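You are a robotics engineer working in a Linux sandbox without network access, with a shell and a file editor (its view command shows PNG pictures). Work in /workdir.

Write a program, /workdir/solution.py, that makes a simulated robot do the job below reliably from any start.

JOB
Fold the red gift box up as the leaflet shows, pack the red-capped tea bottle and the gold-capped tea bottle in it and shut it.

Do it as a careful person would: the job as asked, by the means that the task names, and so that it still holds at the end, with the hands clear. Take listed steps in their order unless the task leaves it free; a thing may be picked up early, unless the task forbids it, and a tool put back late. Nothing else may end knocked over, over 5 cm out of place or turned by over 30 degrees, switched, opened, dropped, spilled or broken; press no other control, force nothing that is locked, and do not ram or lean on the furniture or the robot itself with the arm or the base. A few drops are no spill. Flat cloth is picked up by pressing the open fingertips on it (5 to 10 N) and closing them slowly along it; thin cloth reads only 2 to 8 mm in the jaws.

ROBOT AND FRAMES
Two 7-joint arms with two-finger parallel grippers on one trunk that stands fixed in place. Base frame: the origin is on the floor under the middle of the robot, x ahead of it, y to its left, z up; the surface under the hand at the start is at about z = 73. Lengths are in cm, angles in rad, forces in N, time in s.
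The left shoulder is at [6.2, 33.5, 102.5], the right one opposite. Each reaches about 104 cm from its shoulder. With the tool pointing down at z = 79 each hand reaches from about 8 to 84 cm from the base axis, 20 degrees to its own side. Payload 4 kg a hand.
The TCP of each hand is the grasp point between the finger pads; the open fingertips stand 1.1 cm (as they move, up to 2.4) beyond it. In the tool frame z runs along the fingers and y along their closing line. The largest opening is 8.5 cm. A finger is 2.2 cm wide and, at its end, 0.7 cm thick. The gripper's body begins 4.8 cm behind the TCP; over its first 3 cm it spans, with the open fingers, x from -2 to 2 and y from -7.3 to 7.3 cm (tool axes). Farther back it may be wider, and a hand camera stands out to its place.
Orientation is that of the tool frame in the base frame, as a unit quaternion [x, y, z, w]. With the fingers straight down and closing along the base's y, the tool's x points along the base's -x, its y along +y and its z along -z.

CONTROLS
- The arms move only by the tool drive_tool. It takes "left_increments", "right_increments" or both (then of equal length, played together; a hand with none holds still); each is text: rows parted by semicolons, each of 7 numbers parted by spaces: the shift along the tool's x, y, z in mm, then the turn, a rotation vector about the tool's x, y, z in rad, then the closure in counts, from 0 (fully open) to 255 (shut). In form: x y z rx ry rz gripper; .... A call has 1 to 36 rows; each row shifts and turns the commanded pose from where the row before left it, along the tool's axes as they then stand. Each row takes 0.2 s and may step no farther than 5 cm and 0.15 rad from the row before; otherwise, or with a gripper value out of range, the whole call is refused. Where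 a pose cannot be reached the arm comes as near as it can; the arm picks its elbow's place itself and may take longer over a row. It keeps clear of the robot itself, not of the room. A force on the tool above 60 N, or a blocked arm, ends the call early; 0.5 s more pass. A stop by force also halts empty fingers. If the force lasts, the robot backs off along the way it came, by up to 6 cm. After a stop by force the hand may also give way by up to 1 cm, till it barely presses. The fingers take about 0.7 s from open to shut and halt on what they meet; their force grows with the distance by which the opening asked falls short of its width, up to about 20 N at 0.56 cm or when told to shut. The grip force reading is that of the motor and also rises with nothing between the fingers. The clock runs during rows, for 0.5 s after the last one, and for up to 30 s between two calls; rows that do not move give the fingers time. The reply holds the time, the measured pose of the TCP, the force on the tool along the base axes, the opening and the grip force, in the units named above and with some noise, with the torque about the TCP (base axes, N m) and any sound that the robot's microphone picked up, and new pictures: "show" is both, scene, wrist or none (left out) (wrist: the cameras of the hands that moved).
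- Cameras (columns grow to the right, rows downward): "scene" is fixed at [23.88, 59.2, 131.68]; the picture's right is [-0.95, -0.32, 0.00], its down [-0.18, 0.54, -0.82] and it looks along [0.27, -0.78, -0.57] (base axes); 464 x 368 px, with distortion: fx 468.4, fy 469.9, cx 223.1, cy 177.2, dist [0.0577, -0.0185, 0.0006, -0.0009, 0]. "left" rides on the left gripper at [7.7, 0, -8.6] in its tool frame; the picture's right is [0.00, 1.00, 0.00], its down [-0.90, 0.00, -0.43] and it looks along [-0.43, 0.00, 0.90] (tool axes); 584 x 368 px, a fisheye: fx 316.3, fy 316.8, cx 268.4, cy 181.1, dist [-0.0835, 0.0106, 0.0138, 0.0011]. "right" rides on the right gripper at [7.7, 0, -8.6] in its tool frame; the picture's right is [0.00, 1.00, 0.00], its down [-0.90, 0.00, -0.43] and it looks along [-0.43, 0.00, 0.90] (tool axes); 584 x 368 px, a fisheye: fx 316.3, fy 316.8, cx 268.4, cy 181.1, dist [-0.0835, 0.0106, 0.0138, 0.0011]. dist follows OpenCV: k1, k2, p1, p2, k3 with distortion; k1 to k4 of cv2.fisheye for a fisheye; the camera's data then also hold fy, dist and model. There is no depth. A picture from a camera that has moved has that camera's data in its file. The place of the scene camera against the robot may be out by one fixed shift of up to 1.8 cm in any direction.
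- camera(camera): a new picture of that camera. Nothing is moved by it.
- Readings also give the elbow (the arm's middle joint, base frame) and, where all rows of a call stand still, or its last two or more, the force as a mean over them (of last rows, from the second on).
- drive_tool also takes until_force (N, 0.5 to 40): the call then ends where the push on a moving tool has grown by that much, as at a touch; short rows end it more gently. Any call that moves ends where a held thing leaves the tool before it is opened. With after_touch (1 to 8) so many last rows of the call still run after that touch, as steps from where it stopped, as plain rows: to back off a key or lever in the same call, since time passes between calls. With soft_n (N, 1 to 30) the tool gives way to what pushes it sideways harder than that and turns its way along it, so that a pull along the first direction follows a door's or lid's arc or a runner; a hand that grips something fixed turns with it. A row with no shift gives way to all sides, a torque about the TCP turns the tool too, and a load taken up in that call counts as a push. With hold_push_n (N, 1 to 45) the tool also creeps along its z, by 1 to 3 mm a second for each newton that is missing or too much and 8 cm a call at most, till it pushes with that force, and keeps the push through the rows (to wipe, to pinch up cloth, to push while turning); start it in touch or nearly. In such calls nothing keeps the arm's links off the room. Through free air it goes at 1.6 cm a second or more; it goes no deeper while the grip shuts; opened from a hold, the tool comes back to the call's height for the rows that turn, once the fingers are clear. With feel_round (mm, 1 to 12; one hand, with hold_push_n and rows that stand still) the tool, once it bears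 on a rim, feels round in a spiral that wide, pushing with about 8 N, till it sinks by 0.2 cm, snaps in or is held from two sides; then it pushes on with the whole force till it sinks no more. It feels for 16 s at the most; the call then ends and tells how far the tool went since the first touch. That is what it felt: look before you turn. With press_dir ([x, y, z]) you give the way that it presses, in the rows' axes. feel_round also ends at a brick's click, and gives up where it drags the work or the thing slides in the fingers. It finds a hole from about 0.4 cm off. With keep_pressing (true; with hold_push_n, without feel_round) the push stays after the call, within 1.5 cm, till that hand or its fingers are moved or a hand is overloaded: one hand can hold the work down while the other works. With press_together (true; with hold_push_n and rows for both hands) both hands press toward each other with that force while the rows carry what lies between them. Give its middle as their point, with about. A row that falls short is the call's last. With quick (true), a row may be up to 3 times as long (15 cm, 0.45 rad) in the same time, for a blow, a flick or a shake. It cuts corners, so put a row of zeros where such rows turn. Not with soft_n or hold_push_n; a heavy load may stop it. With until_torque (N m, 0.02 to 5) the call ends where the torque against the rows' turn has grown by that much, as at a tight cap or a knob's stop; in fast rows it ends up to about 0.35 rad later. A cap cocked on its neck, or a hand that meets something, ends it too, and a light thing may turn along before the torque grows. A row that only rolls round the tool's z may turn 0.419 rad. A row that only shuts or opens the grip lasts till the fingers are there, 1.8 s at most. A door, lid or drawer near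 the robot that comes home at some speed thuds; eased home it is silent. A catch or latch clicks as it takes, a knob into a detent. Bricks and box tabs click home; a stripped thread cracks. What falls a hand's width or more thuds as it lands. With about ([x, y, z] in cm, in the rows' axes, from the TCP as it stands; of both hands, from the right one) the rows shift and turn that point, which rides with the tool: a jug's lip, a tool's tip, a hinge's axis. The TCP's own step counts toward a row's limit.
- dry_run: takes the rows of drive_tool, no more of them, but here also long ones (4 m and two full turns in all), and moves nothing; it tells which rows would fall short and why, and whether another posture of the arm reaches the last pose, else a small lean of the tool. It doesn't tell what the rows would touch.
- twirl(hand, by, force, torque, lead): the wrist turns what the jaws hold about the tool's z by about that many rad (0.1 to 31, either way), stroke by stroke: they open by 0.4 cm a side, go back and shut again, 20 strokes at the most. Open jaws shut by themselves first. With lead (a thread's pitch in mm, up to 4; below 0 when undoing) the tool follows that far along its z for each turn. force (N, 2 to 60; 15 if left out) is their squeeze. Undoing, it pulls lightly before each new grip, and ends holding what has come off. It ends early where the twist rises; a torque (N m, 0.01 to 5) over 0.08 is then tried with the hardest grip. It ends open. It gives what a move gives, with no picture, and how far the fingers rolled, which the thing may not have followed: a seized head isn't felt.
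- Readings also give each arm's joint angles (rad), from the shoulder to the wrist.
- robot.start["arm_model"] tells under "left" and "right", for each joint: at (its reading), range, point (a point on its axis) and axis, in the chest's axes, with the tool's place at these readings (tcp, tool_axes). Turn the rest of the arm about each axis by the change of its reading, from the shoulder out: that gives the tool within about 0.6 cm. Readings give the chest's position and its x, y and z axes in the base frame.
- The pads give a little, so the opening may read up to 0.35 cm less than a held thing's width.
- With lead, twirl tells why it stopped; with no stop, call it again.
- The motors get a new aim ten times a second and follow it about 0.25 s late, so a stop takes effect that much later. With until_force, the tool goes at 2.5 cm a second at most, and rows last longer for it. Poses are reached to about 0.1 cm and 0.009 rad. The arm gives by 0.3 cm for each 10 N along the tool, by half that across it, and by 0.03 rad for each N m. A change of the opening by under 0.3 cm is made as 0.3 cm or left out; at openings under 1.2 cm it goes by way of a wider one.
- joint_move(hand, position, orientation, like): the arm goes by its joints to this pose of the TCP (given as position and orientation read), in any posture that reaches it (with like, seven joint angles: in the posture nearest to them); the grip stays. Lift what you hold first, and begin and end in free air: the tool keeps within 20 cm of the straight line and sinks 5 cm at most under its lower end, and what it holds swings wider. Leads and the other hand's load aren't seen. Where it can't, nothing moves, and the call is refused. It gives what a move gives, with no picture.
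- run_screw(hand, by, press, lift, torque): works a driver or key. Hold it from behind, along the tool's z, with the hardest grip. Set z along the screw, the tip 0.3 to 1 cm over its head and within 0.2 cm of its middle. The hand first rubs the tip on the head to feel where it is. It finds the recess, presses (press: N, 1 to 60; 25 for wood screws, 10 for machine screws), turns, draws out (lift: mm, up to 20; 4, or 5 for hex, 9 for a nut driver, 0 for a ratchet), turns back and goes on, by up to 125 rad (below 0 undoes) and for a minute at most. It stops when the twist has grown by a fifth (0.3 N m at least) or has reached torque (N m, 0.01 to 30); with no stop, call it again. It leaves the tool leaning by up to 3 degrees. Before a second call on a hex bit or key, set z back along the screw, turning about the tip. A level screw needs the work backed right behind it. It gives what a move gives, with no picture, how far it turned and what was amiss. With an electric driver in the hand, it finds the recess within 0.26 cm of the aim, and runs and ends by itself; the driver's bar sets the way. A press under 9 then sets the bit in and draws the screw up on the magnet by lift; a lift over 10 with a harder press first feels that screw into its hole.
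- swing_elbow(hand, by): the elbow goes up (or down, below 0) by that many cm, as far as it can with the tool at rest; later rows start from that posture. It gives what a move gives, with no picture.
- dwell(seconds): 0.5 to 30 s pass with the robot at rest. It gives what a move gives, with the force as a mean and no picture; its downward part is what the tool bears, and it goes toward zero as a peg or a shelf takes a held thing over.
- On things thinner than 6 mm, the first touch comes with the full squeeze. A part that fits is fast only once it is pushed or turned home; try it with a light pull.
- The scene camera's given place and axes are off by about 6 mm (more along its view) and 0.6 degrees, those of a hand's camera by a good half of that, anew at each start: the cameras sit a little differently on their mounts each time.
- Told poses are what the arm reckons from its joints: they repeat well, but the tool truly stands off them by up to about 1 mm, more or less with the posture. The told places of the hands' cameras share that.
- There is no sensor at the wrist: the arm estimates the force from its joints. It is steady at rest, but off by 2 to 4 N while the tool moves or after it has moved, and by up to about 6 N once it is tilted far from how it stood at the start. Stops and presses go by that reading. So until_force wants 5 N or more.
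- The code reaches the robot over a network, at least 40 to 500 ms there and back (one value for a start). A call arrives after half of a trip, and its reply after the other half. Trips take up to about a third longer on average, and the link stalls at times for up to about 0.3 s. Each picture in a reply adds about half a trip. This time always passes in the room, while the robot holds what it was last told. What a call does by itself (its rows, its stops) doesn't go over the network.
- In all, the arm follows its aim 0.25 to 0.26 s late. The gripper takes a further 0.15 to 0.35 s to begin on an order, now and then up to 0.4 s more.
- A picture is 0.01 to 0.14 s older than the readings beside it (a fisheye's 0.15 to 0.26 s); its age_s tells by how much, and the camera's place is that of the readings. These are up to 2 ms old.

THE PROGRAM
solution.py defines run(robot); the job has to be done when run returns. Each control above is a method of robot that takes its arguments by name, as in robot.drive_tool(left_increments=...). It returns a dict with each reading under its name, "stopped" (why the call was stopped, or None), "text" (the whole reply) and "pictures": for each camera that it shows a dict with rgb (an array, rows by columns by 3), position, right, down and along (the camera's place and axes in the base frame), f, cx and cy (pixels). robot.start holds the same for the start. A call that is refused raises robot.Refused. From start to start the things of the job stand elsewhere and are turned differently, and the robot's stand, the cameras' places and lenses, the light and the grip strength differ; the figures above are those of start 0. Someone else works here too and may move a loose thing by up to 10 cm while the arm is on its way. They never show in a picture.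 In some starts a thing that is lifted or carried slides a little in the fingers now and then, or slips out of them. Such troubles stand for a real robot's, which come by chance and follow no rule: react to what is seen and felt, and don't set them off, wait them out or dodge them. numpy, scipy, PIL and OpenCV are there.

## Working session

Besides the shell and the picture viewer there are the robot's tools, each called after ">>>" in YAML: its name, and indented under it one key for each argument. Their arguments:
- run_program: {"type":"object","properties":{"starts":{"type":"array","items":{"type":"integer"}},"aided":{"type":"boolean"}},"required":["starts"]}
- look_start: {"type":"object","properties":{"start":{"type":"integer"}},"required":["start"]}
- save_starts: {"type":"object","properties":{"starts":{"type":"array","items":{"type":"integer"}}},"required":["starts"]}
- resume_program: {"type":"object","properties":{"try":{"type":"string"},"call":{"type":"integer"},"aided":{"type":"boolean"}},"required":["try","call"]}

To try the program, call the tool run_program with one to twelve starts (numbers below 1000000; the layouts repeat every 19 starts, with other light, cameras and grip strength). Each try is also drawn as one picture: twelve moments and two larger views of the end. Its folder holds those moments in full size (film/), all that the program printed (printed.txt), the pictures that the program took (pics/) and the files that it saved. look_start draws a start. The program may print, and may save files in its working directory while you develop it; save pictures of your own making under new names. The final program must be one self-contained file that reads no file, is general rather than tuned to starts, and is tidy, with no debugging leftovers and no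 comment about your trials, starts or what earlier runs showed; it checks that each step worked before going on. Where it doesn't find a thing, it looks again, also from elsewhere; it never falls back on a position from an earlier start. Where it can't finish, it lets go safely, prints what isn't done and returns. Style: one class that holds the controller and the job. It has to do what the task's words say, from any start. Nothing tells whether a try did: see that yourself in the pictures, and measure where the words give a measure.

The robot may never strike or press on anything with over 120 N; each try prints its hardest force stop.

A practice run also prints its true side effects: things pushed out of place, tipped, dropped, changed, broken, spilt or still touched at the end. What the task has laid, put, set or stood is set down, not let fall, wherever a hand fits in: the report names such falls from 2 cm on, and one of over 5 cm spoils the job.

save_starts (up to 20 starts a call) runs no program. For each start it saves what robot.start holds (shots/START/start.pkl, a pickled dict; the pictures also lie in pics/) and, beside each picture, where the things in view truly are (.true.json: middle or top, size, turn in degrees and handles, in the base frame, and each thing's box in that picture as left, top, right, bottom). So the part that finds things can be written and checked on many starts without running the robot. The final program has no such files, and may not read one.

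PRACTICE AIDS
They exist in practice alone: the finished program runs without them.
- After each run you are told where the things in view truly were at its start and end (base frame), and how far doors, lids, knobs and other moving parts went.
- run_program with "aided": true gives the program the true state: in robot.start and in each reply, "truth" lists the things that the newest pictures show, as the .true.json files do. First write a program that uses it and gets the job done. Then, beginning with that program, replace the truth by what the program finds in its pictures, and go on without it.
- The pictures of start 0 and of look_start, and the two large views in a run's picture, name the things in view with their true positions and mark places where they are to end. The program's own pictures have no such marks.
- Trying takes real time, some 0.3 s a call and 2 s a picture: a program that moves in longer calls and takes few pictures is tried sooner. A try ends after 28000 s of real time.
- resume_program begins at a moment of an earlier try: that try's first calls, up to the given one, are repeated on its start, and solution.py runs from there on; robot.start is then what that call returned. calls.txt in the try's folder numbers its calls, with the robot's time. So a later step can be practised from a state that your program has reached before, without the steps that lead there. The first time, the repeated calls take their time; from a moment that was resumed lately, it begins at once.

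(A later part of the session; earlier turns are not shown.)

```bash
cd /workdir; cat runs/040_start5/log.txt | cut -c1-220; ls runs/040_start5 runs/040_start5/pics runs/040_start5/film; cat dev/post.py; cat dev/kin.py; cat /tmp/a.py /tmp/b.py; cat dev/t3.py
```

```text
[1 474s] start L(-3.5 -0.2 14.7) F(2 -2 0) o5.0 R(20.1 -6.2 20.0) F(1 0 1) | @50.3,-0.2,-90 Lbear=87 Lfear=88 Lwing=93 Rbear=90 Rfear=89 Rin=92 Rwing=94 bwall=66 fwall=70 tuck=101
[3 482s] back L(-7.1 0.4 7.5) F(1 -2 15) o6.3 | @50.3,-0.5,-91 Lbear=85 bwall=92 lid=-1.3
[5 488s] front R(-6.1 -7.6 5.6) F(2 -3 -1) | fwall=92
[6 490s] brace L(-7.1 0.3 7.0) F(1 -4 25) o6.3 | 
[8 493s] braced L(-7.4 0.1 7.0) F(1 -3 25) o6.3 R(6.0 -13.9 16.1) F(2 -0 0) | 
   ! right hand out of reach, approached as far as the arm can: row 5 (row 5: the arm would meet the robot's body; short by 0.6 cm and 0.087 rad)
[9 496s] ABORT L(-7.4 0.1 7.0) F(1 -3 25) o6.3 R(7.7 -10.5 19.6) F(2 -0 2) | 
   joints [-0.833, 1.698, -1.129, 1.824, -0.129, 0.438, 2.082] [2.149, 0.677, 1.663, 2.32, 2.227, -0.414, -3.065] [33.4, 64.61, 97.69] [-7.59, -9.8, 134.88]
runs/040_start5:
calls.txt
film
film.png
log.txt
pics
printed.txt
solution.py

runs/040_start5/film:
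00_467s.png
01_467s.png
02_474s.png
03_474s.png
04_474s.png
05_474s.png
06_493s.png
07_493s.png
08_493s.png
09_493s.png
10_496s.png
11_496s.png

runs/040_start5/pics:
221_scene.json
221_scene.png
228_scene.json
228_scene.png
"""kinematic replay of the job's steps: posture margins only"""
import sys,pickle; sys.path.insert(0,'/workdir/dev')
import lib0; from lib0 import *; lib0.log=lambda *a:None; log=lib0.log
from kin import Arm
exec(open('/workdir/dev/job.py').read())
st=pickle.load(open('/workdir/shots/5/start.pkl','rb'))
class Kin:
    def __init__(s,box):
        s.arm={h:Arm(st,h) for h in HANDS}; s.box=box; s.q={h:np.array(st[h+'_joint angles']) for h in HANDS}; s.g={h:0 for h in HANDS}
        s.cmd={h:(np.array(st[h+'_position']),Rot.from_quat(st[h+'_orientation']).as_matrix()) for h in HANDS}; s.start=s.reply(); s.tr={h:[] for h in HANDS}
    def reply(s):
        r={'stopped':None,'clock':0,'text':'click click','pictures':{'scene':None},'truth':[{'name':'red gift box','centre':[*s.box[:2],73],'yaw':s.box[2],'tilt':0}]}
        for h in HANDS:
            r[h+'_position']=list(s.cmd[h][0]); r[h+'_orientation']=list(Rot.from_matrix(s.cmd[h][1]).as_quat()); r[h+'_opening']=8.52*(1-s.g[h]/255); r[h+'_contact_force']=[0,0,0]; r[h+'_joint angles']=s.q[h]; r[h+'_elbow']=0
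        return r
    def camera(s,camera): return s.reply()
    def dwell(s,seconds): return s.reply()
    def joint_move(s,hand,position,orientation,like):
        p,R=np.array(position),Rot.from_quat(orientation).as_matrix(); A=s.arm[hand]
        q,e=A.ik(p,R,like,pref=np.array(like),it=150); s.q[hand],e=A.ik(p,R,q); s.cmd[hand]=(p,R); return s.reply()
    def drive_tool(s,left_increments=None,right_increments=None,**kw):
        for h,t in zip(HANDS,(left_increments,right_increments)):
            for r in (t.split(';') if t else []):
                r=np.array(r.split(),float); p,R=s.cmd[h]; s.cmd[h]=(p+R@r[:3]/10,R@Rot.from_rotvec(r[3:6]).as_matrix()); s.g[h]=r[6]
                s.q[h],e=s.arm[h].ik(*s.cmd[h],s.q[h],it=15); P=s.arm[h].fk(s.q[h])[2]; s.tr[h].append(np.r_[s.q[h],P[3],P[5],e])
        return s.reply()
    def report(s,tag):
        for h in HANDS:
            if s.tr[h]:
                T=np.array(s.tr[h]); s.tr[h]=[]
                print('%-8s %s j2 %.2f..%.2f j4<%.2f j6 %.2f..%.2f |j5|<%.1f j7 %.1f..%.1f elbow x>%.0f |y| %.0f..%.0f z>%.0f wrist x>%.0f r>%.0f z>%.0f err %.1f'%(tag,h[0],T[:,1].min(),T[:,1].max(),T[:,3].max(),T[:,5].min(),T[:,5].max(),abs(T[:,4]).max(),T[:,6].min(),T[:,6].max(),T[:,7].min(),abs(T[:,8]).min(),abs(T[:,8]).max(),T[:,9].min(),T[:,10].min(),np.hypot(T[:,10],T[:,11]).min(),T[:,12].min(),T[:,13].max()))
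def reset(j,like):
    for h,sg in (('left',1),('right',-1)):
        R=framex(DOWN,[1,0,0]); p=np.array([45,30*sg,105.])
        j.last=j.r.joint_move(hand=h,position=list(p),orientation=list(Rot.from_matrix(R).as_quat()),like=like); j.cmd[h]=(p,R)
exec(open(sys.argv[1]).read())
import numpy as np
from scipy.spatial.transform import Rotation as Rot
def rv2m(a,t):
    x,y,z=a; c,s=np.cos(t),np.sin(t); C=1-c
    return np.array([[c+x*x*C,x*y*C-z*s,x*z*C+y*s],[y*x*C+z*s,c+y*y*C,y*z*C-x*s],[z*x*C-y*s,z*y*C+x*s,c+z*z*C]])
class Arm:
    def __init__(s,start,h):
        m=start['arm_model'][h]; C=np.array(start['chest axes'],float).T; c=np.array(start['chest position'],float)
        s.at=np.array(m['at']); s.rng=np.array(m['range']); s.pt=np.array(m['point'])@C.T+c
        s.ax=np.array(m['axis'])@C.T; s.ax/=np.linalg.norm(s.ax,axis=1,keepdims=True)
        s.tcp=C@np.array(m['tcp'])+c; s.R=Rot.from_matrix(C@np.array(m['tool_axes']).T).as_matrix()
    def fk(s,q):
        R=np.eye(3); t=np.zeros(3); P=[];A=[]
        for i in range(7):
            P.append(R@s.pt[i]+t); A.append(R@s.ax[i])
            M=rv2m(s.ax[i],q[i]-s.at[i]); t=t+R@(s.pt[i]-M@s.pt[i]); R=R@M
        return R@s.tcp+t,R@s.R,np.array(P),np.array(A)
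    def ik(s,p,R,q0,pref=None,it=60,k=.1):
        q=np.array(q0,float)
        for _ in range(it):
            a,Ra,P,A=s.fk(q); e=np.r_[(p-a)/20,Rot.from_matrix(R@Ra.T).as_rotvec()]
            J=np.vstack([np.cross(A,a-P).T/20,A.T]); Ji=J.T@np.linalg.inv(J@J.T+1e-3*np.eye(6))
            d=Ji@e
            if pref is not None: d+=(np.eye(7)-np.linalg.pinv(J)@J)@(pref-q)*k
            d*=min(1,.3/max(1e-9,np.abs(d).max())); q=np.clip(q+d,s.rng[:,0],s.rng[:,1])
            if np.abs(d).max()<1e-4: break
        a,Ra,P,A=s.fk(q)
        return q,np.linalg.norm(p-a)+20*Rot.from_matrix(R@Ra.T).magnitude()
r=Sim(5,box=(50,0,-90),bottles=[(60,43),(60,-43)])
j=Job(r); j.truebox(); j.home()
r.fold(tuck=101,lid_wing=93); r.fold(back_wall=66,front_wall=70); r.fold(back_ear=88,front_ear=88); r.fold(right_inner=92); r.fold(right_outer=42)
j.look(); j.say('start')
r.views=[(-90,5,(0,0,7),30),(-20,30,(-4,0,7),40)]
j.shot=lambda tag='',views=None: r.snap(tag) if tag in('back','front','brace') else None
off=j.brace(); r.save(cols=6)
j.flip('right')
for like in ([-.2,.4,-.4,1.5,.15,1.3,-.5],[-.9,1.0,-1.2,1.6,.9,1.3,-.5]):
    r=Kin((50,0,-90)); j=Job(r); j.truebox(); reset(j,like); print(np.round(r.q['right'],2),r.arm['right'].fk(r.q['right'])[2][3])
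    for tag,f,box in (('tuck',j.tuck,(38,6,-90)),('wing-',lambda:j.wing(-1),(38,6,-90)),('wing+',lambda:j.wing(1),(38,6,-90)),('back',j.back,(38,6,-90)),('ears+',lambda:j.ears(1),0),('ears-',lambda:j.ears(-1),0),('prep+',lambda:j.prepare(1),0),('first',j.first,0),('prep-',lambda:j.prepare(-1),0),('second',j.second,0)):
        r.box=box or (50,0,-90); j.look(); reset(j,like); f(); r.report(tag)
import sys,time,pickle; sys.path.insert(0,'/workdir/dev')
import lib0; from lib0 import *; lib0.log=print; log=print
from sim import Sim
exec(open('/workdir/dev/job.py').read())
def prise(s,h,pivot,inward,radius,R,top=55,pre=1.3,nudge=.4):
    """sim only: path without contact, then the flap is set against the finger"""
    pivot=np.array([*pivot,MID]); d=np.array([*inward,0.]); axis=np.cross(Z,d)
    key=lambda a,pre,dz=0:s.K(pivot+rot(axis,a)@(-d*radius-Z*MID)+d*(pre-1.1)+Z*dz,R)
    s.drive(**{h:[key(0,-1.3,8),key(0,-1.3,0.05)]}); s.shot('edge'); s.drive(**{h:[key(a,-.5,-a/70) for a in (0,20,top)]})
    u,v=pivot[:2]; lr='left ' if u<0 else 'right '
    if v>25: s.r.fold(tuck=55)
    elif v>20: s.r.fold(**{lr+'lid':55})
    elif v<-6: s.r.fold(front_wall=55)
    elif abs(u)>15: s.r.fold(**{lr+'wall top':3,lr+'inner':45})
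    else: s.r.fold(**{lr+'outer':55})
Job.prise=prise
exec(open(sys.argv[1]).read())
```

```bash
cd /workdir; cat dev/sim.py; cat dev/crease.py; cat dev/cam.py; cat dev/mont.py; cat dev/lay.py
```

```text
"""My own rough model of the cell, for planning clearances offline."""
import numpy as np, mujoco, pickle, json, cv2, sys, os
from scipy.spatial import ConvexHull
from scipy.spatial.transform import Rotation as Rot
sys.path.insert(0,'/workdir/dev')
from kin import Arm
from PIL import Image
HANDS=('left','right')
PAR=dict(mu_f=.4,mu_t=.4,mu_b=.4,k=.15,yld=25,fl=0.002,dens=.06,hull=True,bm=.3,lim=None)
T=.28
def s_(v): return ' '.join('%.5f'%x for x in np.ravel(v))
class Model:
    def __init__(s,par): s.assets=[]; s.n=0; s.par=par
    def mesh(s,V,attr=''):
        s.n+=1; s.assets.append('<mesh name="m%d" vertex="%s"/>'%(s.n,s_(np.array(V)/100)))
        return '<geom type="mesh" mesh="m%d" %s/>'%(s.n,attr)
    def box(s,lo,hi,attr=''):
        lo,hi=np.array(lo,float),np.array(hi,float)
        return '<geom type="box" pos="%s" size="%s" %s/>'%(s_((lo+hi)/200),s_(abs(hi-lo)/200),attr)
    def hand(s,h,i):
        A='class="hand%d"'%i
        def disc(y,z,r,x): return [(a*x,y+r*np.cos(t),z+r*np.sin(t)) for a in(-1,1) for t in np.arange(8)*np.pi/4+np.pi/8]
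        ring=lambda r,z:[(r*np.cos(t),r*np.sin(t),z) for t in np.arange(10)*np.pi/5]
        x='<body name="%s" gravcomp="1"><freejoint name="%s"/><inertial pos="0 0 0" mass="2" diaginertia=".02 .02 .02"/><site name="%s_tcp"/>'%(h,h,h)
        x+=s.mesh(ring(3.75,-10.2)+ring(3.75,-14)+[(a*1.6,b*2.3,-4.9) for a in(-1,1) for b in(-1,1)]+[(a*1.6,b*4.2,-8.2) for a in(-1,1) for b in(-1,1)],A+' name="%s_palm"'%h)
        x+=s.mesh(ring(3.9,-14)+ring(4.2,-33),A+' name="%s_wrist" rgba=".8 .8 .8 1"'%h)
        x+=s.box([-5.6,-1.7,-12.4],[-3,1.7,-8.4],A+' name="%s_plug"'%h)
        x+=s.mesh([(a,b*1.3,c) for a,c in((6.3,-9.1),(8.6,-8.0),(9.9,-10.8),(7.7,-11.9),(3.7,-12.8),(3.7,-11.6)) for b in(-1,1)],A+' name="%s_cam"'%h)
        x+=s.mesh([(a,b*4.5,c) for a,c in((3,-15),(8.5,-16),(8.5,-19),(3,-22)) for b in(-1,1)],A+' name="%s_vis" rgba=".8 .8 .8 1"'%h)
        for sd,q in(('a','1 0 0 0'),('b','0 0 0 1')):
            n=h+sd; J='axis="1 0 0" damping=".05" armature=".002"'
            x+='<body quat="%s" gravcomp="1"><joint name="%s" pos="0 .0132 -.0775" %s/><inertial pos="0 .03 -.05" mass=".03" diaginertia="1e-5 1e-5 1e-5"/>'%(q,n,J)
            x+=s.mesh(disc(1.32,-7.75,.6,1.9)+disc(5.02,-3.35,.55,1.7),A+' name="%s_link"'%n)
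            x+='<body gravcomp="1"><joint name="%sf" pos="0 .0502 -.0335" %s/><inertial pos="0 .05 -.02" mass=".03" diaginertia="1e-5 1e-5 1e-5"/>'%(n,J)
            x+=s.box([-1.1,4.26,-2.65],[1.1,4.98,1.1],A+' name="%s_pad" rgba=".45 .45 .45 1"'%n)
            back=[(a*.7,b,c) for a in(-1,1) for b in(4.9,5.55) for c in(.55,-3)]
            kn=disc(5.02,-3.35,.55,1.3)+disc(6.82,-4,.5,1.3)
            if s.par['hull']: x+=s.mesh(back+kn,A+' name="%s_back"'%n)
            else: x+=s.mesh(back,A+' name="%s_back"'%n)+s.mesh(kn,A+' name="%s_kn"'%n)
            x+='</body></body>'
            x+='<body quat="%s" gravcomp="1"><joint name="%sd" pos="0 .0306 -.0835" %s/><inertial pos="0 .05 -.07" mass=".03" diaginertia="1e-5 1e-5 1e-5"/>'%(q,n,J)
            x+=s.mesh(disc(6.21,-8.76,.55,1.6)+disc(6.82,-4,.5,1.6),A+' name="%s_coup"'%n)+s.mesh(disc(3.06,-8.35,.7,.6)+disc(6.21,-8.5,.7,.6),A+' name="%s_drv"'%n)+'</body>'
        return x+'</body><body name="%s_m" mocap="true"><site name="%s_aim"/></body>'%(h,h)
    def blank(s):
        def slab(P,name):
            P=np.array(P,float)
            if P.shape==(2,2): return s.box([*P[0],-T/2],[*P[1],T/2],'class="card" name="%s"'%name)
            return s.mesh([(a,b,c) for a,b in P for c in(-T/2,T/2)],'class="card" name="%s"'%name)
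        s.joints=[]
        def flap(name,piv,ax,P,inner=''):
            s.joints.append(name)
            return '<body name="%s"><joint name="%s" pos="%s 0" axis="%s" class="crease"/>%s%s</body>'%(name,name,s_(np.array(piv)/100),s_(ax),slab(P,name),inner)
        x='<body name="box"><freejoint name="box"/>'+slab([[-9.6,-6.7],[9.6,6.7]],'base')
        fe='';be='';wi=''
        for g,n in((-1,'left'),(1,'right')):
            m=lambda P:[(g*a,b) for a,b in P]; ax=[0,-g,0]
            ear=[(9.3,7.05),(15.2,7.1),(15.5,7.4),(15.5,11.6),(13.3,13.0),(9.3,13.2)]
            be+=flap(n+' back ear',[g*9.3,10],ax,m(ear)); fe+=flap(n+' front ear',[g*9.3,-10],ax,m([(a,-b) for a,b in ear]))
            wi+=flap(n+' lid wing',[g*8.5,20],ax,m([(8.5,13.7),(10,14.1),(12.4,16.4),(14.1,19.2),(14.1,23.8),(8.5,25.9)]))
            inn=flap(n+' inner wall',[g*17.02,0],ax,m([(17.02,-6.4),(23.5,-6.1),(23.5,6.1),(17.02,6.4)]))
            x+=flap(n+' outer wall',[g*9.62,0],ax,m([(9.62,-6.75),(16.33,6.75)]),flap(n+' wall top',[g*16.33,0],ax,m([(16.33,-6.4),(17.02,6.4)]),inn))
        x+=flap('front wall',[0,-6.7],[-1,0,0],[[-9.3,-13.3],[9.3,-6.7]],fe)
        tuck=flap('tuck flap',[0,26.45],[1,0,0],[(-7.95,26.45),(7.95,26.45),(7.95,31.2),(7.5,32.1),(6.6,32.5),(-6.6,32.5),(-7.5,32.1),(-7.95,31.2)])
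        x+=flap('back wall',[0,6.7],[1,0,0],[[-9.3,6.7],[9.3,13.4]],be+flap('lid',[0,13.4],[1,0,0],[[-8.5,13.4],[8.5,26.45]],wi+tuck))
        return x+'</body>'
    def bottle(s,n,col):
        x='<body name="%s"><freejoint name="%s"/><inertial pos="0 0 -.012" mass="%g" diaginertia="5e-4 5e-4 1.2e-4"/>'%(n,n,s.par['bm'])
        x+='<geom class="bot" name="%s_body" type="cylinder" size=".0285 .054" pos="0 0 -.019" rgba=".8 .8 .3 1"/>'%n
        x+=s.mesh([(r*np.cos(t),r*np.sin(t),z) for r,z in((2.8,3.5),(1.8,5.5)) for t in np.arange(12)*np.pi/6],'class="bot" name="%s_sh" rgba=".8 .8 .3 1"'%n)
        return x+'<geom class="bot" name="%s_cap" type="cylinder" size=".0197 .011" pos="0 0 .066" rgba="%s"/></body>'%(n,col)
    def xml(s,edge):
        p=s.par
        body=s.hand('left',0)+s.hand('right',1)+s.blank()+s.bottle('red','.9 .1 .1 1')+s.bottle('gold','.9 .7 .1 1')
        body+=s.box([edge,-60,69],[edge+68,110,73],'name="table" rgba=".7 .55 .35 1" contype="16" conaffinity="15" friction="%g" priority="1" solref=".004 1" solimp=".95 .99 .001"'%p['mu_t'])
        act='';eq=''
        for h in HANDS:
            for k in range(6):
                g=[0]*6; g[k]=1; kp=[3500,3500,2800,33,33,33][k]
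                act+='<position site="%s_tcp" refsite="%s_aim" gear="%s" kp="%g" kv="%g"/>'%(h,h,s_(g),kp,kp*.07)
            act+='<position name="%s_g" joint="%sa" kp="20" kv="1" forcerange="-2.2 2.2"/>'%(h,h)
            E='solref=".004 1" solimp=".98 .999 .001"'
            eq+='<joint joint1="%sb" joint2="%sa" %s/>'%(h,h,E)
            for sd in 'ab': eq+='<joint joint1="%sf" joint2="%s" polycoef="0 -1 0 0 0" %s/><joint joint1="%sd" joint2="%s" %s/>'%(h+sd,h+sd,E,h+sd,h+sd,E)
        return '''<mujoco><compiler angle="radian"/><option timestep=".002" integrator="implicitfast" cone="elliptic" impratio="10"><flag multiccd="enable"/></option>
<default><default class="card"><geom density="%g" friction="%g" rgba=".8 .2 .2 1" contype="4" conaffinity="15" solref=".004 1" solimp=".95 .99 .001"/></default>
<default class="bot"><geom friction=".6" contype="8" conaffinity="15" condim="4" solref=".004 1" solimp=".95 .99 .001"/></default>
<default class="crease"><joint stiffness="%g" damping=".002" armature="2e-5" frictionloss="%g" range="-2 3.1"/></default>
<default class="hand0"><geom friction="%g .01" condim="4" priority="2" contype="1" conaffinity="14" rgba=".2 .2 .25 1" solref=".004 1" solimp=".95 .99 .001"/></default>
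<default class="hand1"><geom friction="%g .01" condim="4" priority="2" contype="2" conaffinity="13" rgba=".2 .25 .2 1" solref=".004 1" solimp=".95 .99 .001"/></default></default>
<asset>%s</asset><worldbody>%s</worldbody><equality>%s</equality><actuator>%s</actuator></mujoco>'''%(p['dens']/T*1000,p['mu_b'],p['k'],p['fl'],p['mu_f'],p['mu_f'],''.join(s.assets),body,eq,act)
def ang_of(op): return np.arctan2(3.7,4.4)-np.arcsin((op/2-.56)/5.749)
def op_of(a): return 2*(5.749*np.sin(np.arctan2(3.7,4.4)-a)+.56)
EDGE=[20,26,29,27.5,29,29,25,30.5,25.5,31,33.5,35,25,36,27,35,24.5,29,29.5]
class Refused(Exception): pass
class Sim:
    Refused=Refused
    def __init__(s,start=2,box=None,bottles=None,**par):
        s.par={**PAR,**par}; st=pickle.load(open('/workdir/shots/%d/start.pkl'%start,'rb')); th={}
        for c in ['scene','left','right']:
            for t in json.load(open('/workdir/shots/%d/pics/000_%s.true.json'%(start,c)))['things']: th[t['name']]=t
        M=Model(s.par); s.m=m=mujoco.MjModel.from_xml_string(M.xml(EDGE[start])); s.d=d=mujoco.MjData(m); s.J=M.joints
        s.qa=np.array([m.joint(n).qposadr[0] for n in s.J]); s.edge=EDGE[start]
        b=th['red gift box']; box=box or (*b['centre'][:2],b['yaw'])
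        s.put('box',[box[0],box[1],73+T/2],Rot.from_euler('z',box[2],degrees=True).as_matrix())
        for i,n in enumerate(('red','gold')): s.put(n,[*(bottles[i] if bottles else th[n+'-capped tea bottle']['centre'][:2]),80.3],np.eye(3))
        s.arm={h:Arm(st,h) for h in HANDS}; s.q={h:np.array(st[h+'_joint angles']) for h in HANDS}
        s.cmd={}; s.g={h:0 for h in HANDS}; s.notes=[]; s.st=st; s.latched={}; s.films=[]; s.every=None; s.touch={}; s.views=None
        for h in HANDS:
            s.cmd[h]=(np.array(st[h+'_position']),Rot.from_quat(st[h+'_orientation']).as_matrix()); s.put(h,*s.cmd[h]); s.aim(h,*s.cmd[h])
        s.setup(); s.advance(.2); s.start={**st,**s.reply(None)}
    def setup(s):
        if os.path.exists('/workdir/dev/crease.py'):
            import crease; s.crease=crease.Crease(s)
        else: s.crease=None
    def fold(s,**a):
        for i,n in enumerate(s.J):
            for k,v in a.items():
                if k.replace('_',' ') in n: s.d.qpos[s.qa[i]]=np.radians(v); s.crease.r[i]=v; s.crease.top[i]=v/.6
        s.advance(.1); s.start={**s.st,**s.reply(None)}
    def put(s,n,p,R):
        a=s.m.joint(n).qposadr[0]; s.d.qpos[a:a+3]=np.array(p)/100; s.d.qpos[a+3:a+7]=Rot.from_matrix(R).as_quat(scalar_first=True)
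    def aim(s,h,p,R):
        i=s.m.body(h+'_m').mocapid[0]; s.d.mocap_pos[i]=np.array(p)/100; mujoco.mju_mat2Quat(s.d.mocap_quat[i],np.ascontiguousarray(R).ravel())
    def pose(s,n): b=s.d.body(n); return b.xpos*100,b.xmat.reshape(3,3).copy()
    def force(s,h):
        i=HANDS.index(h)*7; a=s.m.joint(h).dofadr[0]; return -s.d.qfrc_actuator[a:a+3].copy()
    def tick(s):
        m,d=s.m,s.d
        for h in HANDS:
            i=HANDS.index(h)*7+6; want=ang_of(8.55*(1-s.g[h]/255)-(.5 if s.g[h]==255 else 0))
            d.ctrl[i]+=np.clip(want-d.ctrl[i],-.024,.024)
        if s.crease: s.crease.tick()
        else:
            q=d.qpos[s.qa]; y=np.radians(s.par['yld']); m.qpos_spring[s.qa]=np.clip(m.qpos_spring[s.qa],q-y,q+y)
        mujoco.mj_step(m,d,10)
    def advance(s,t):
        for _ in range(int(round(t/.02))): s.tick()
    def contacts(s):
        f=np.zeros(6); out={}
        for i in range(s.d.ncon):
            c=s.d.contact[i]; a,b=s.m.geom(c.geom1).name,s.m.geom(c.geom2).name
            ha=a.startswith(HANDS) and '_' in a; hb=b.startswith(HANDS) and '_' in b
            if ha or hb:
                mujoco.mj_contactForce(s.m,s.d,i,f); k=(a,b) if ha else (b,a)
                out[k]=out.get(k,0)+f[0]
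        return out
    def ikrow(s,h,p,R):
        A=s.arm[h]; pref=s.q[h].copy(); pref[2]*=.9
        q,e=A.ik(p,R,s.q[h],pref=None,it=30)
        s.q[h]=q; P=A.fk(q)[2]
        if e>.3: s.notes.append('%s hand OUT OF REACH %.1f q=%s'%(h,e,np.round(q,2)))
        if np.linalg.norm(P[5]-P[1])<25.5: s.notes.append('%s wrist near shoulder'%h)
        if min(P[3][2],P[5][2])<84: s.notes.append('%s arm low: elbow z %.0f wrist z %.0f'%(h,P[3][2],P[5][2]))
    def drive_tool(s,left_increments=None,right_increments=None,show=None,until_force=None,**kw):
        rows={h:[np.array(r.split(),float) for r in t.split(';')] for h,t in zip(HANDS,(left_increments,right_increments)) if t}
        stop=None; f0={h:s.force(h) for h in HANDS}
        for i in range(len(next(iter(rows.values())))):
            old=dict(s.cmd); n=10
            if until_force: n=max(10,int(max(np.linalg.norm(r[i][:3]) for r in rows.values())/25/.02))
            for h,r in rows.items():
                if np.linalg.norm(r[i][:3])>50.01 or np.linalg.norm(r[i][3:6])>(.42 if np.abs(r[i][3:5]).max()<1e-6 else .1501): raise Refused('row too long')
                s.g[h]=r[i][6]
            for j in range(1,n+1):
                for h,r in rows.items():
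                    p,R=old[h]; s.cmd[h]=(p+R@r[i][:3]/10*j/n,R@Rot.from_rotvec(r[i][3:6]*j/n).as_matrix()); s.aim(h,*s.cmd[h])
                s.tick()
                if j%2==0:
                    con=s.contacts()
                    for k,v in con.items(): s.touch[k]=max(s.touch.get(k,0),v)
                    for h in rows:
                        F=sum(v for k,v in con.items() if k[0].startswith(h)) 
                        net=np.linalg.norm(s.net(h))
                        if net>60: stop='the force on the tool passed its limit'
                        if until_force and np.linalg.norm(s.net(h)-f0[h])>until_force: stop='the force on the tool changed by as much as was asked'
                    if stop: break
            for h in rows: s.ikrow(h,*s.cmd[h])
            s.rowcount=getattr(s,'rowcount',0)+1
            if s.every and s.rowcount%s.every==0: s.snap()
            if stop:
                for h in rows: s.cmd[h]=s.pose(h); s.aim(h,*s.cmd[h])
                break
        s.advance(.6); return s.reply(stop)
    def net(s,h):
        a=s.m.joint(h).dofadr[0]; return s.d.qfrc_constraint[a:a+3].copy()
    def joint_move(s,hand,position,orientation,like=None):
        p,R=np.array(position),Rot.from_quat(orientation).as_matrix(); A=s.arm[hand]
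        s.q[hand],e=A.ik(p,R,like if like is not None else s.q[hand],it=200); s.cmd[hand]=(p,R); s.put(hand,p,R); s.aim(hand,p,R); s.advance(.2); return s.reply(None)
    def dwell(s,seconds): s.advance(seconds); return s.reply(None)
    def camera(s,camera): return {**s.reply(None),'pictures':{camera:None}}
    def reply(s,stop):
        r={'stopped':stop,'clock':s.d.time,'pictures':{}}
        for h in HANDS:
            p,R=s.pose(h); r[h+'_position']=list(p); r[h+'_orientation']=list(Rot.from_matrix(R).as_quat()); r[h+'_contact_force']=list(s.net(h))
            r[h+'_opening']=max(0,op_of(s.d.joint(h+'a').qpos[0])); r[h+'_joint angles']=[round(float(x),2) for x in s.q[h]]; r[h+'_elbow']=[round(float(x)) for x in s.arm[h].fk(s.q[h])[2][3]]
        p,R=s.pose('box'); tr=[{'name':'red gift box','centre':[round(float(x),2) for x in p],'yaw':round(float(np.degrees(np.arctan2(R[1,0],R[0,0]))),1),'tilt':round(np.degrees(np.arccos(min(1,R[2,2]))))}]
        tr+=[{'name':'red gift box '+n,'now':float(np.degrees(s.d.qpos[a]))} for n,a in zip(s.J,s.qa)]
        for n in('red','gold'):
            p,R=s.pose(n); tr+=[{'name':n+'-capped tea bottle','centre':list(p)},{'name':n+' bottle cap','centre':list(p+R[:,2]*6.9)}]
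        r['truth']=tr; lines=list(dict.fromkeys(n[:22] for n in s.notes)); lines=[[m for m in s.notes if m.startswith(l)][-1] for l in lines]
        t=['%s>%s %.0f'%(a.replace('left','L').replace('right','R'),b,v) for (a,b),v in s.touch.items() if v>.05 and (not a.endswith(('pad','back')) or s.par.get('all'))]
        r['text']='\n'.join(['clock']+lines+(['touch: '+', '.join(t)] if t else [])+([stop] if stop else [])); s.notes=[]; s.touch={}
        return r
    # ---------------------------------------------------------------- drawing
    def faces(s):
        if not hasattr(s,'hulls'):
            s.hulls=[]
            for g in range(s.m.ngeom):
                t=s.m.geom_type[g]; z=s.m.geom_size[g]
                if t==6: V=np.array([(a,b,c) for a in(-1,1) for b in(-1,1) for c in(-1,1)])*z
                elif t==5: V=np.array([(z[0]*np.cos(a),z[0]*np.sin(a),c*z[1]) for a in np.arange(14)*np.pi/7 for c in(-1,1)])
                else: i=s.m.geom_dataid[g]; V=s.m.mesh_vert[s.m.mesh_vertadr[i]:s.m.mesh_vertadr[i]+s.m.mesh_vertnum[i]]
                V=np.array(V,float)*100; Hh=ConvexHull(V); F={}
                for e,tri in zip(Hh.equations,Hh.simplices): F.setdefault(tuple(np.round(e[:3],2)+0.),set()).update(tri)
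                fl=[]
                for n,idx in F.items():
                    P=V[list(idx)]; c=P.mean(0); a=P[0]-c; b=np.cross(n,a); fl.append((np.array(n),P[np.argsort(np.arctan2((P-c)@b,(P-c)@a))]))
                s.hulls.append(fl)
        for g,fl in enumerate(s.hulls):
            R=s.d.geom_xmat[g].reshape(3,3); p=s.d.geom_xpos[g]*100
            for n,P in fl: yield g,R@n,P@R.T+p
    def draw(s,az,el,centre=(0,2,8),w=44,size=(440,380)):
        """orthographic view in the box's frame; az 0 looks from the front"""
        if not hasattr(s,'ref') or s.par.get('follow',True):
            p,R=s.pose('box'); y=np.arctan2(R[1,0],R[0,0]); s.ref=(np.array([p[0],p[1],73]),Rot.from_euler('z',y).as_matrix())
        O,B=s.ref; a,e=np.radians([az,el]); fw=B@np.array([-np.sin(a)*np.cos(e),np.cos(a)*np.cos(e),-np.sin(e)]); rt=B@np.array([np.cos(a),np.sin(a),0]); dn=np.cross(fw,rt)
        C=np.array([rt,dn,fw]); c=O+B@centre; k=size[0]/w; img=np.full((size[1],size[0],3),235,np.uint8); Z=np.full(img.shape[:2],1e9,np.float32); ID=np.zeros(img.shape[:2],np.int32); n_=0
        for g,n,P in s.faces():
            nc=C@n
            if nc[2]>-1e-3: continue
            Q=(P-c)@C.T; uv=Q[:,:2]*k+np.array(size)/2; lo=np.maximum(np.floor(uv.min(0)).astype(int),0); hi=np.minimum(np.ceil(uv.max(0)).astype(int)+1,size)
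            if (hi<=lo).any(): continue
            mk=np.zeros((hi[1]-lo[1],hi[0]-lo[0]),np.uint8); cv2.fillConvexPoly(mk,np.round((uv-lo)*16).astype(np.int32),1,shift=4)
            z=Q[0,2]-(nc[0]*(np.arange(lo[0],hi[0])[None]-uv[0,0])+nc[1]*(np.arange(lo[1],hi[1])[:,None]-uv[0,1]))/k/nc[2]; z=np.clip(z,Q[:,2].min(),Q[:,2].max())
            sl=(slice(lo[1],hi[1]),slice(lo[0],hi[0])); w_=(mk>0)&(z<Z[sl]); Z[sl][w_]=z[w_]; ID[sl][w_]=g+1
            img[sl][w_]=np.clip(s.m.geom_rgba[g,:3]*255*(.7+.6*max(0,nc@[-.35,-.5,-.79]))+15,0,255)
        ed=(ID!=np.roll(ID,1,0))|(ID!=np.roll(ID,1,1)); img[ed]=img[ed]//2
        return img
    def snap(s,tag='',views=None):
        ims=[s.draw(*v) for v in (views or s.views or [(30,30)])]
        cv2.putText(ims[0],'%s %.0fs'%(tag,s.d.time),(4,14),0,.5,(0,0,255),1); s.films+=ims
    def save(s,path='/workdir/pics/s.png',cols=4):
        f=s.films+[np.zeros_like(s.films[0])]*(-len(s.films)%cols)
        Image.fromarray(np.vstack([np.hstack(f[i:i+cols]) for i in range(0,len(f),cols)])).save(path)
    def state(s): return (s.d.qpos.copy(),s.d.qvel.copy(),s.d.ctrl.copy(),s.m.qpos_spring.copy(),dict(s.cmd),dict(s.g),dict(s.q),s.crease.state() if s.crease else None)
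    def restore(s,x):
        s.d.qpos[:],s.d.qvel[:],s.d.ctrl[:],s.m.qpos_spring[:]=x[:4]; s.cmd,s.g,s.q=dict(x[4]),dict(x[5]),dict(x[6])
        if s.crease: s.crease.restore(x[7])
        for h in HANDS: s.aim(h,*s.cmd[h])
        s.advance(.04); s.start={**s.st,**s.reply(None)}
import numpy as np
W={'front wall':18.6,'back wall':18.6,'lid':17,'tuck flap':15.9,'ear':6.15,'wing':12.2,'outer wall':13.4,'wall top':12.8,'inner wall':12.8}
class Crease:
    def __init__(s,sim):
        s.m,s.d,s.qa=sim.m,sim.d,sim.qa; s.j=np.array([s.m.joint(n).id for n in sim.J]); s.dof=s.m.jnt_dofadr[s.j]
        s.w=np.array([[v for k,v in W.items() if n.endswith(k)][0] for n in sim.J])/18.6
        s.top=np.zeros(len(s.j)); s.r=np.zeros(len(s.j)); s.m.dof_frictionloss[s.dof]=.027*s.w
        s.m.dof_solref[s.dof]=[.004,1]; s.m.dof_solimp[s.dof,:2]=[.99,.999]; s.m.dof_armature[s.dof]=3e-5; s.tick()
    def tick(s):
        q=np.degrees(s.d.qpos[s.qa]); s.top=np.maximum(s.top,abs(q))
        for g in (1,-1):
            a=g*q; r=g*s.r; on=a>9
            r=np.where(on,np.maximum(r,.46*(a-10)),r); r=np.where(on&(.59*(a-9)>r),r+(.59*(a-9)-r)*.02/3.5,r); s.r=g*r
        s.m.qpos_spring[s.qa]=np.radians(s.r)
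        s.m.jnt_stiffness[s.j]=s.w*np.interp(s.top,[16,25,40,53,68,83,125,180],[1.5,1.3,.85,.56,.42,.34,.25,.22])
    def state(s): return s.top.copy(),s.r.copy()
    def restore(s,x): s.top,s.r=x[0].copy(),x[1].copy()
import numpy as np, cv2, json, pickle
from PIL import Image
def load(path):
    c=json.load(open(path.replace('.png','.json')))
    c={k:(np.array(v,float) if isinstance(v,list) else v) for k,v in c.items()}
    c['rgb']=np.array(Image.open(path).convert('RGB'))
    return c
def project(c,P):
    P=np.asarray(P,float); d=P-c['position']
    x=d@c['right']; y=d@c['down']; z=d@c['along']
    k=c['dist']
    if c['model']=='fisheye':
        r=np.hypot(x,y); th=np.arctan2(r,z); t2=th*th
        td=th*(1+t2*(k[0]+t2*(k[1]+t2*(k[2]+t2*k[3]))))
        s=td/np.maximum(r,1e-9); u=x*s; v=y*s
    else:
        z=np.maximum(z,1e-3); a=x/z;b=y/z;r2=a*a+b*b; g=1+r2*(k[0]+r2*(k[1]+r2*k[4]))
        u=a*g+2*k[2]*a*b+k[3]*(r2+2*a*a); v=b*g+k[2]*(r2+2*b*b)+2*k[3]*a*b
    return np.stack([c['cx']+c['f']*u,c['cy']+c['fy']*v],-1)
def ray(c,uv):
    uv=np.asarray(uv,float).reshape(-1,1,2)
    K=np.array([[c['f'],0,c['cx']],[0,c['fy'],c['cy']],[0,0,1]])
    if c['model']=='fisheye': n=cv2.fisheye.undistortPoints(uv,K,np.array(c['dist'],float))
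    else: n=cv2.undistortPoints(uv,K,np.array(c['dist'],float))
    n=n.reshape(-1,2)
    d=n[:,:1]*c['right']+n[:,1:]*c['down']+c['along']
    return d/np.linalg.norm(d,axis=1,keepdims=True)
def onz(c,uv,z):
    d=ray(c,uv); t=(z-c['position'][2])/d[:,2]
    return c['position']+d*t[:,None]
def ortho(c,o,ex,ey,w,h,res):
    """image whose columns run along ex and rows along ey, centred on o"""
    a=(np.arange(int(w*res))+.5)/res-w/2; b=(np.arange(int(h*res))+.5)/res-h/2
    P=np.asarray(o,float)+a[None,:,None]*np.asarray(ex,float)+b[:,None,None]*np.asarray(ey,float)
    uv=project(c,P).astype(np.float32)
    return cv2.remap(c['rgb'],uv[...,0],uv[...,1],cv2.INTER_CUBIC)
import sys
from PIL import Image, ImageDraw
out,cols,scale=sys.argv[1],int(sys.argv[2]),float(sys.argv[3])
fs=sys.argv[4:]
ims=[Image.open(f).convert('RGB') for f in fs]
ims=[i.resize((int(i.width*scale),int(i.height*scale)),Image.BICUBIC) for i in ims]
w=max(i.width for i in ims);h=max(i.height for i in ims)
W=Image.new('RGB',(w*cols,h*((len(ims)+cols-1)//cols)))
d=ImageDraw.Draw(W)
for k,i in enumerate(ims):
    W.paste(i,((k%cols)*w,(k//cols)*h)); d.text(((k%cols)*w+3,(k//cols)*h+2),fs[k].split('/')[-1],fill=(0,255,255))
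W.save(out)
import json,numpy as np,cv2
from PIL import Image
EDGE=[20,26,29,27.5,29,29,25,30.5,25.5,31,33.5,35,25,36,27,35,24.5,29,29.5]
half=[(0,-13.35),(13.3,-13.2),(15.5,-11.6),(15.5,-6.9),(16.3,-6.75),(23.55,-6.1),(23.55,6.1),(16.3,6.75),(15.5,6.9),(15.5,11.6),(13.3,13),(8.5,13.4),(10,14.1),(12.4,16.4),(14.1,19.2),(14.1,23.8),(8.5,25.9),(7.95,31.2),(6.6,32.5),(0,32.5)]
OUT=np.array(half+[(-a,b) for a,b in half[::-1]])
def things(n):
    th={}
    for c in ['scene','left','right']:
        for t in json.load(open('/workdir/shots/%d/pics/000_%s.true.json'%(n,c)))['things']: th[t['name']]=t
    return th
if __name__=='__main__':
    ims=[]
    for n in range(19):
        th=things(n); im=np.full((230,300,3),255,np.uint8); k=2.2
        P=lambda x,y:(int(150-y*k),int(225-x*k))
        cv2.line(im,P(EDGE[n],70),P(EDGE[n],-70),(120,80,0),1); cv2.rectangle(im,P(0,30),P(16,-30),(150,150,150),-1)
        b=th['red gift box']; a=np.radians(b['yaw']); R=np.array([[np.cos(a),-np.sin(a)],[np.sin(a),np.cos(a)]])
        cv2.fillPoly(im,[np.array([P(*p) for p in OUT@R.T+b['centre'][:2]])],(220,90,90))
        for nm,t in th.items():
            if 'gift' in nm or 'cap'==nm[-3:] or 'centre' not in t or 'size' not in t: continue
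            a=np.radians(t['yaw']); R=np.array([[np.cos(a),-np.sin(a)],[np.sin(a),np.cos(a)]]); s=np.array(t['size'][:2])/2
            cv2.fillPoly(im,[np.array([P(*p) for p in (np.array([[1,1],[1,-1],[-1,-1],[-1,1]])*s)@R.T+t['centre'][:2]])],(0,160,0) if 'tea bottle' in nm else (0,0,200))
        cv2.putText(im,str(n),(3,15),0,.6,(0,0,0),1); cv2.rectangle(im,(0,0),(299,229),(0,0,0),1); ims.append(im)
        print(n,EDGE[n],b['centre'][:2],b['yaw'],th['red-capped tea bottle']['centre'][:2],th['gold-capped tea bottle']['centre'][:2],[ (k,t['centre'][:2]) for k,t in th.items() if 'leaf' in k or 'stand' in k])
    ims.append(ims[0]*0); Image.fromarray(np.vstack([np.hstack(ims[i:i+5]) for i in range(0,20,5)])).save('/workdir/pics/lay.png')
```

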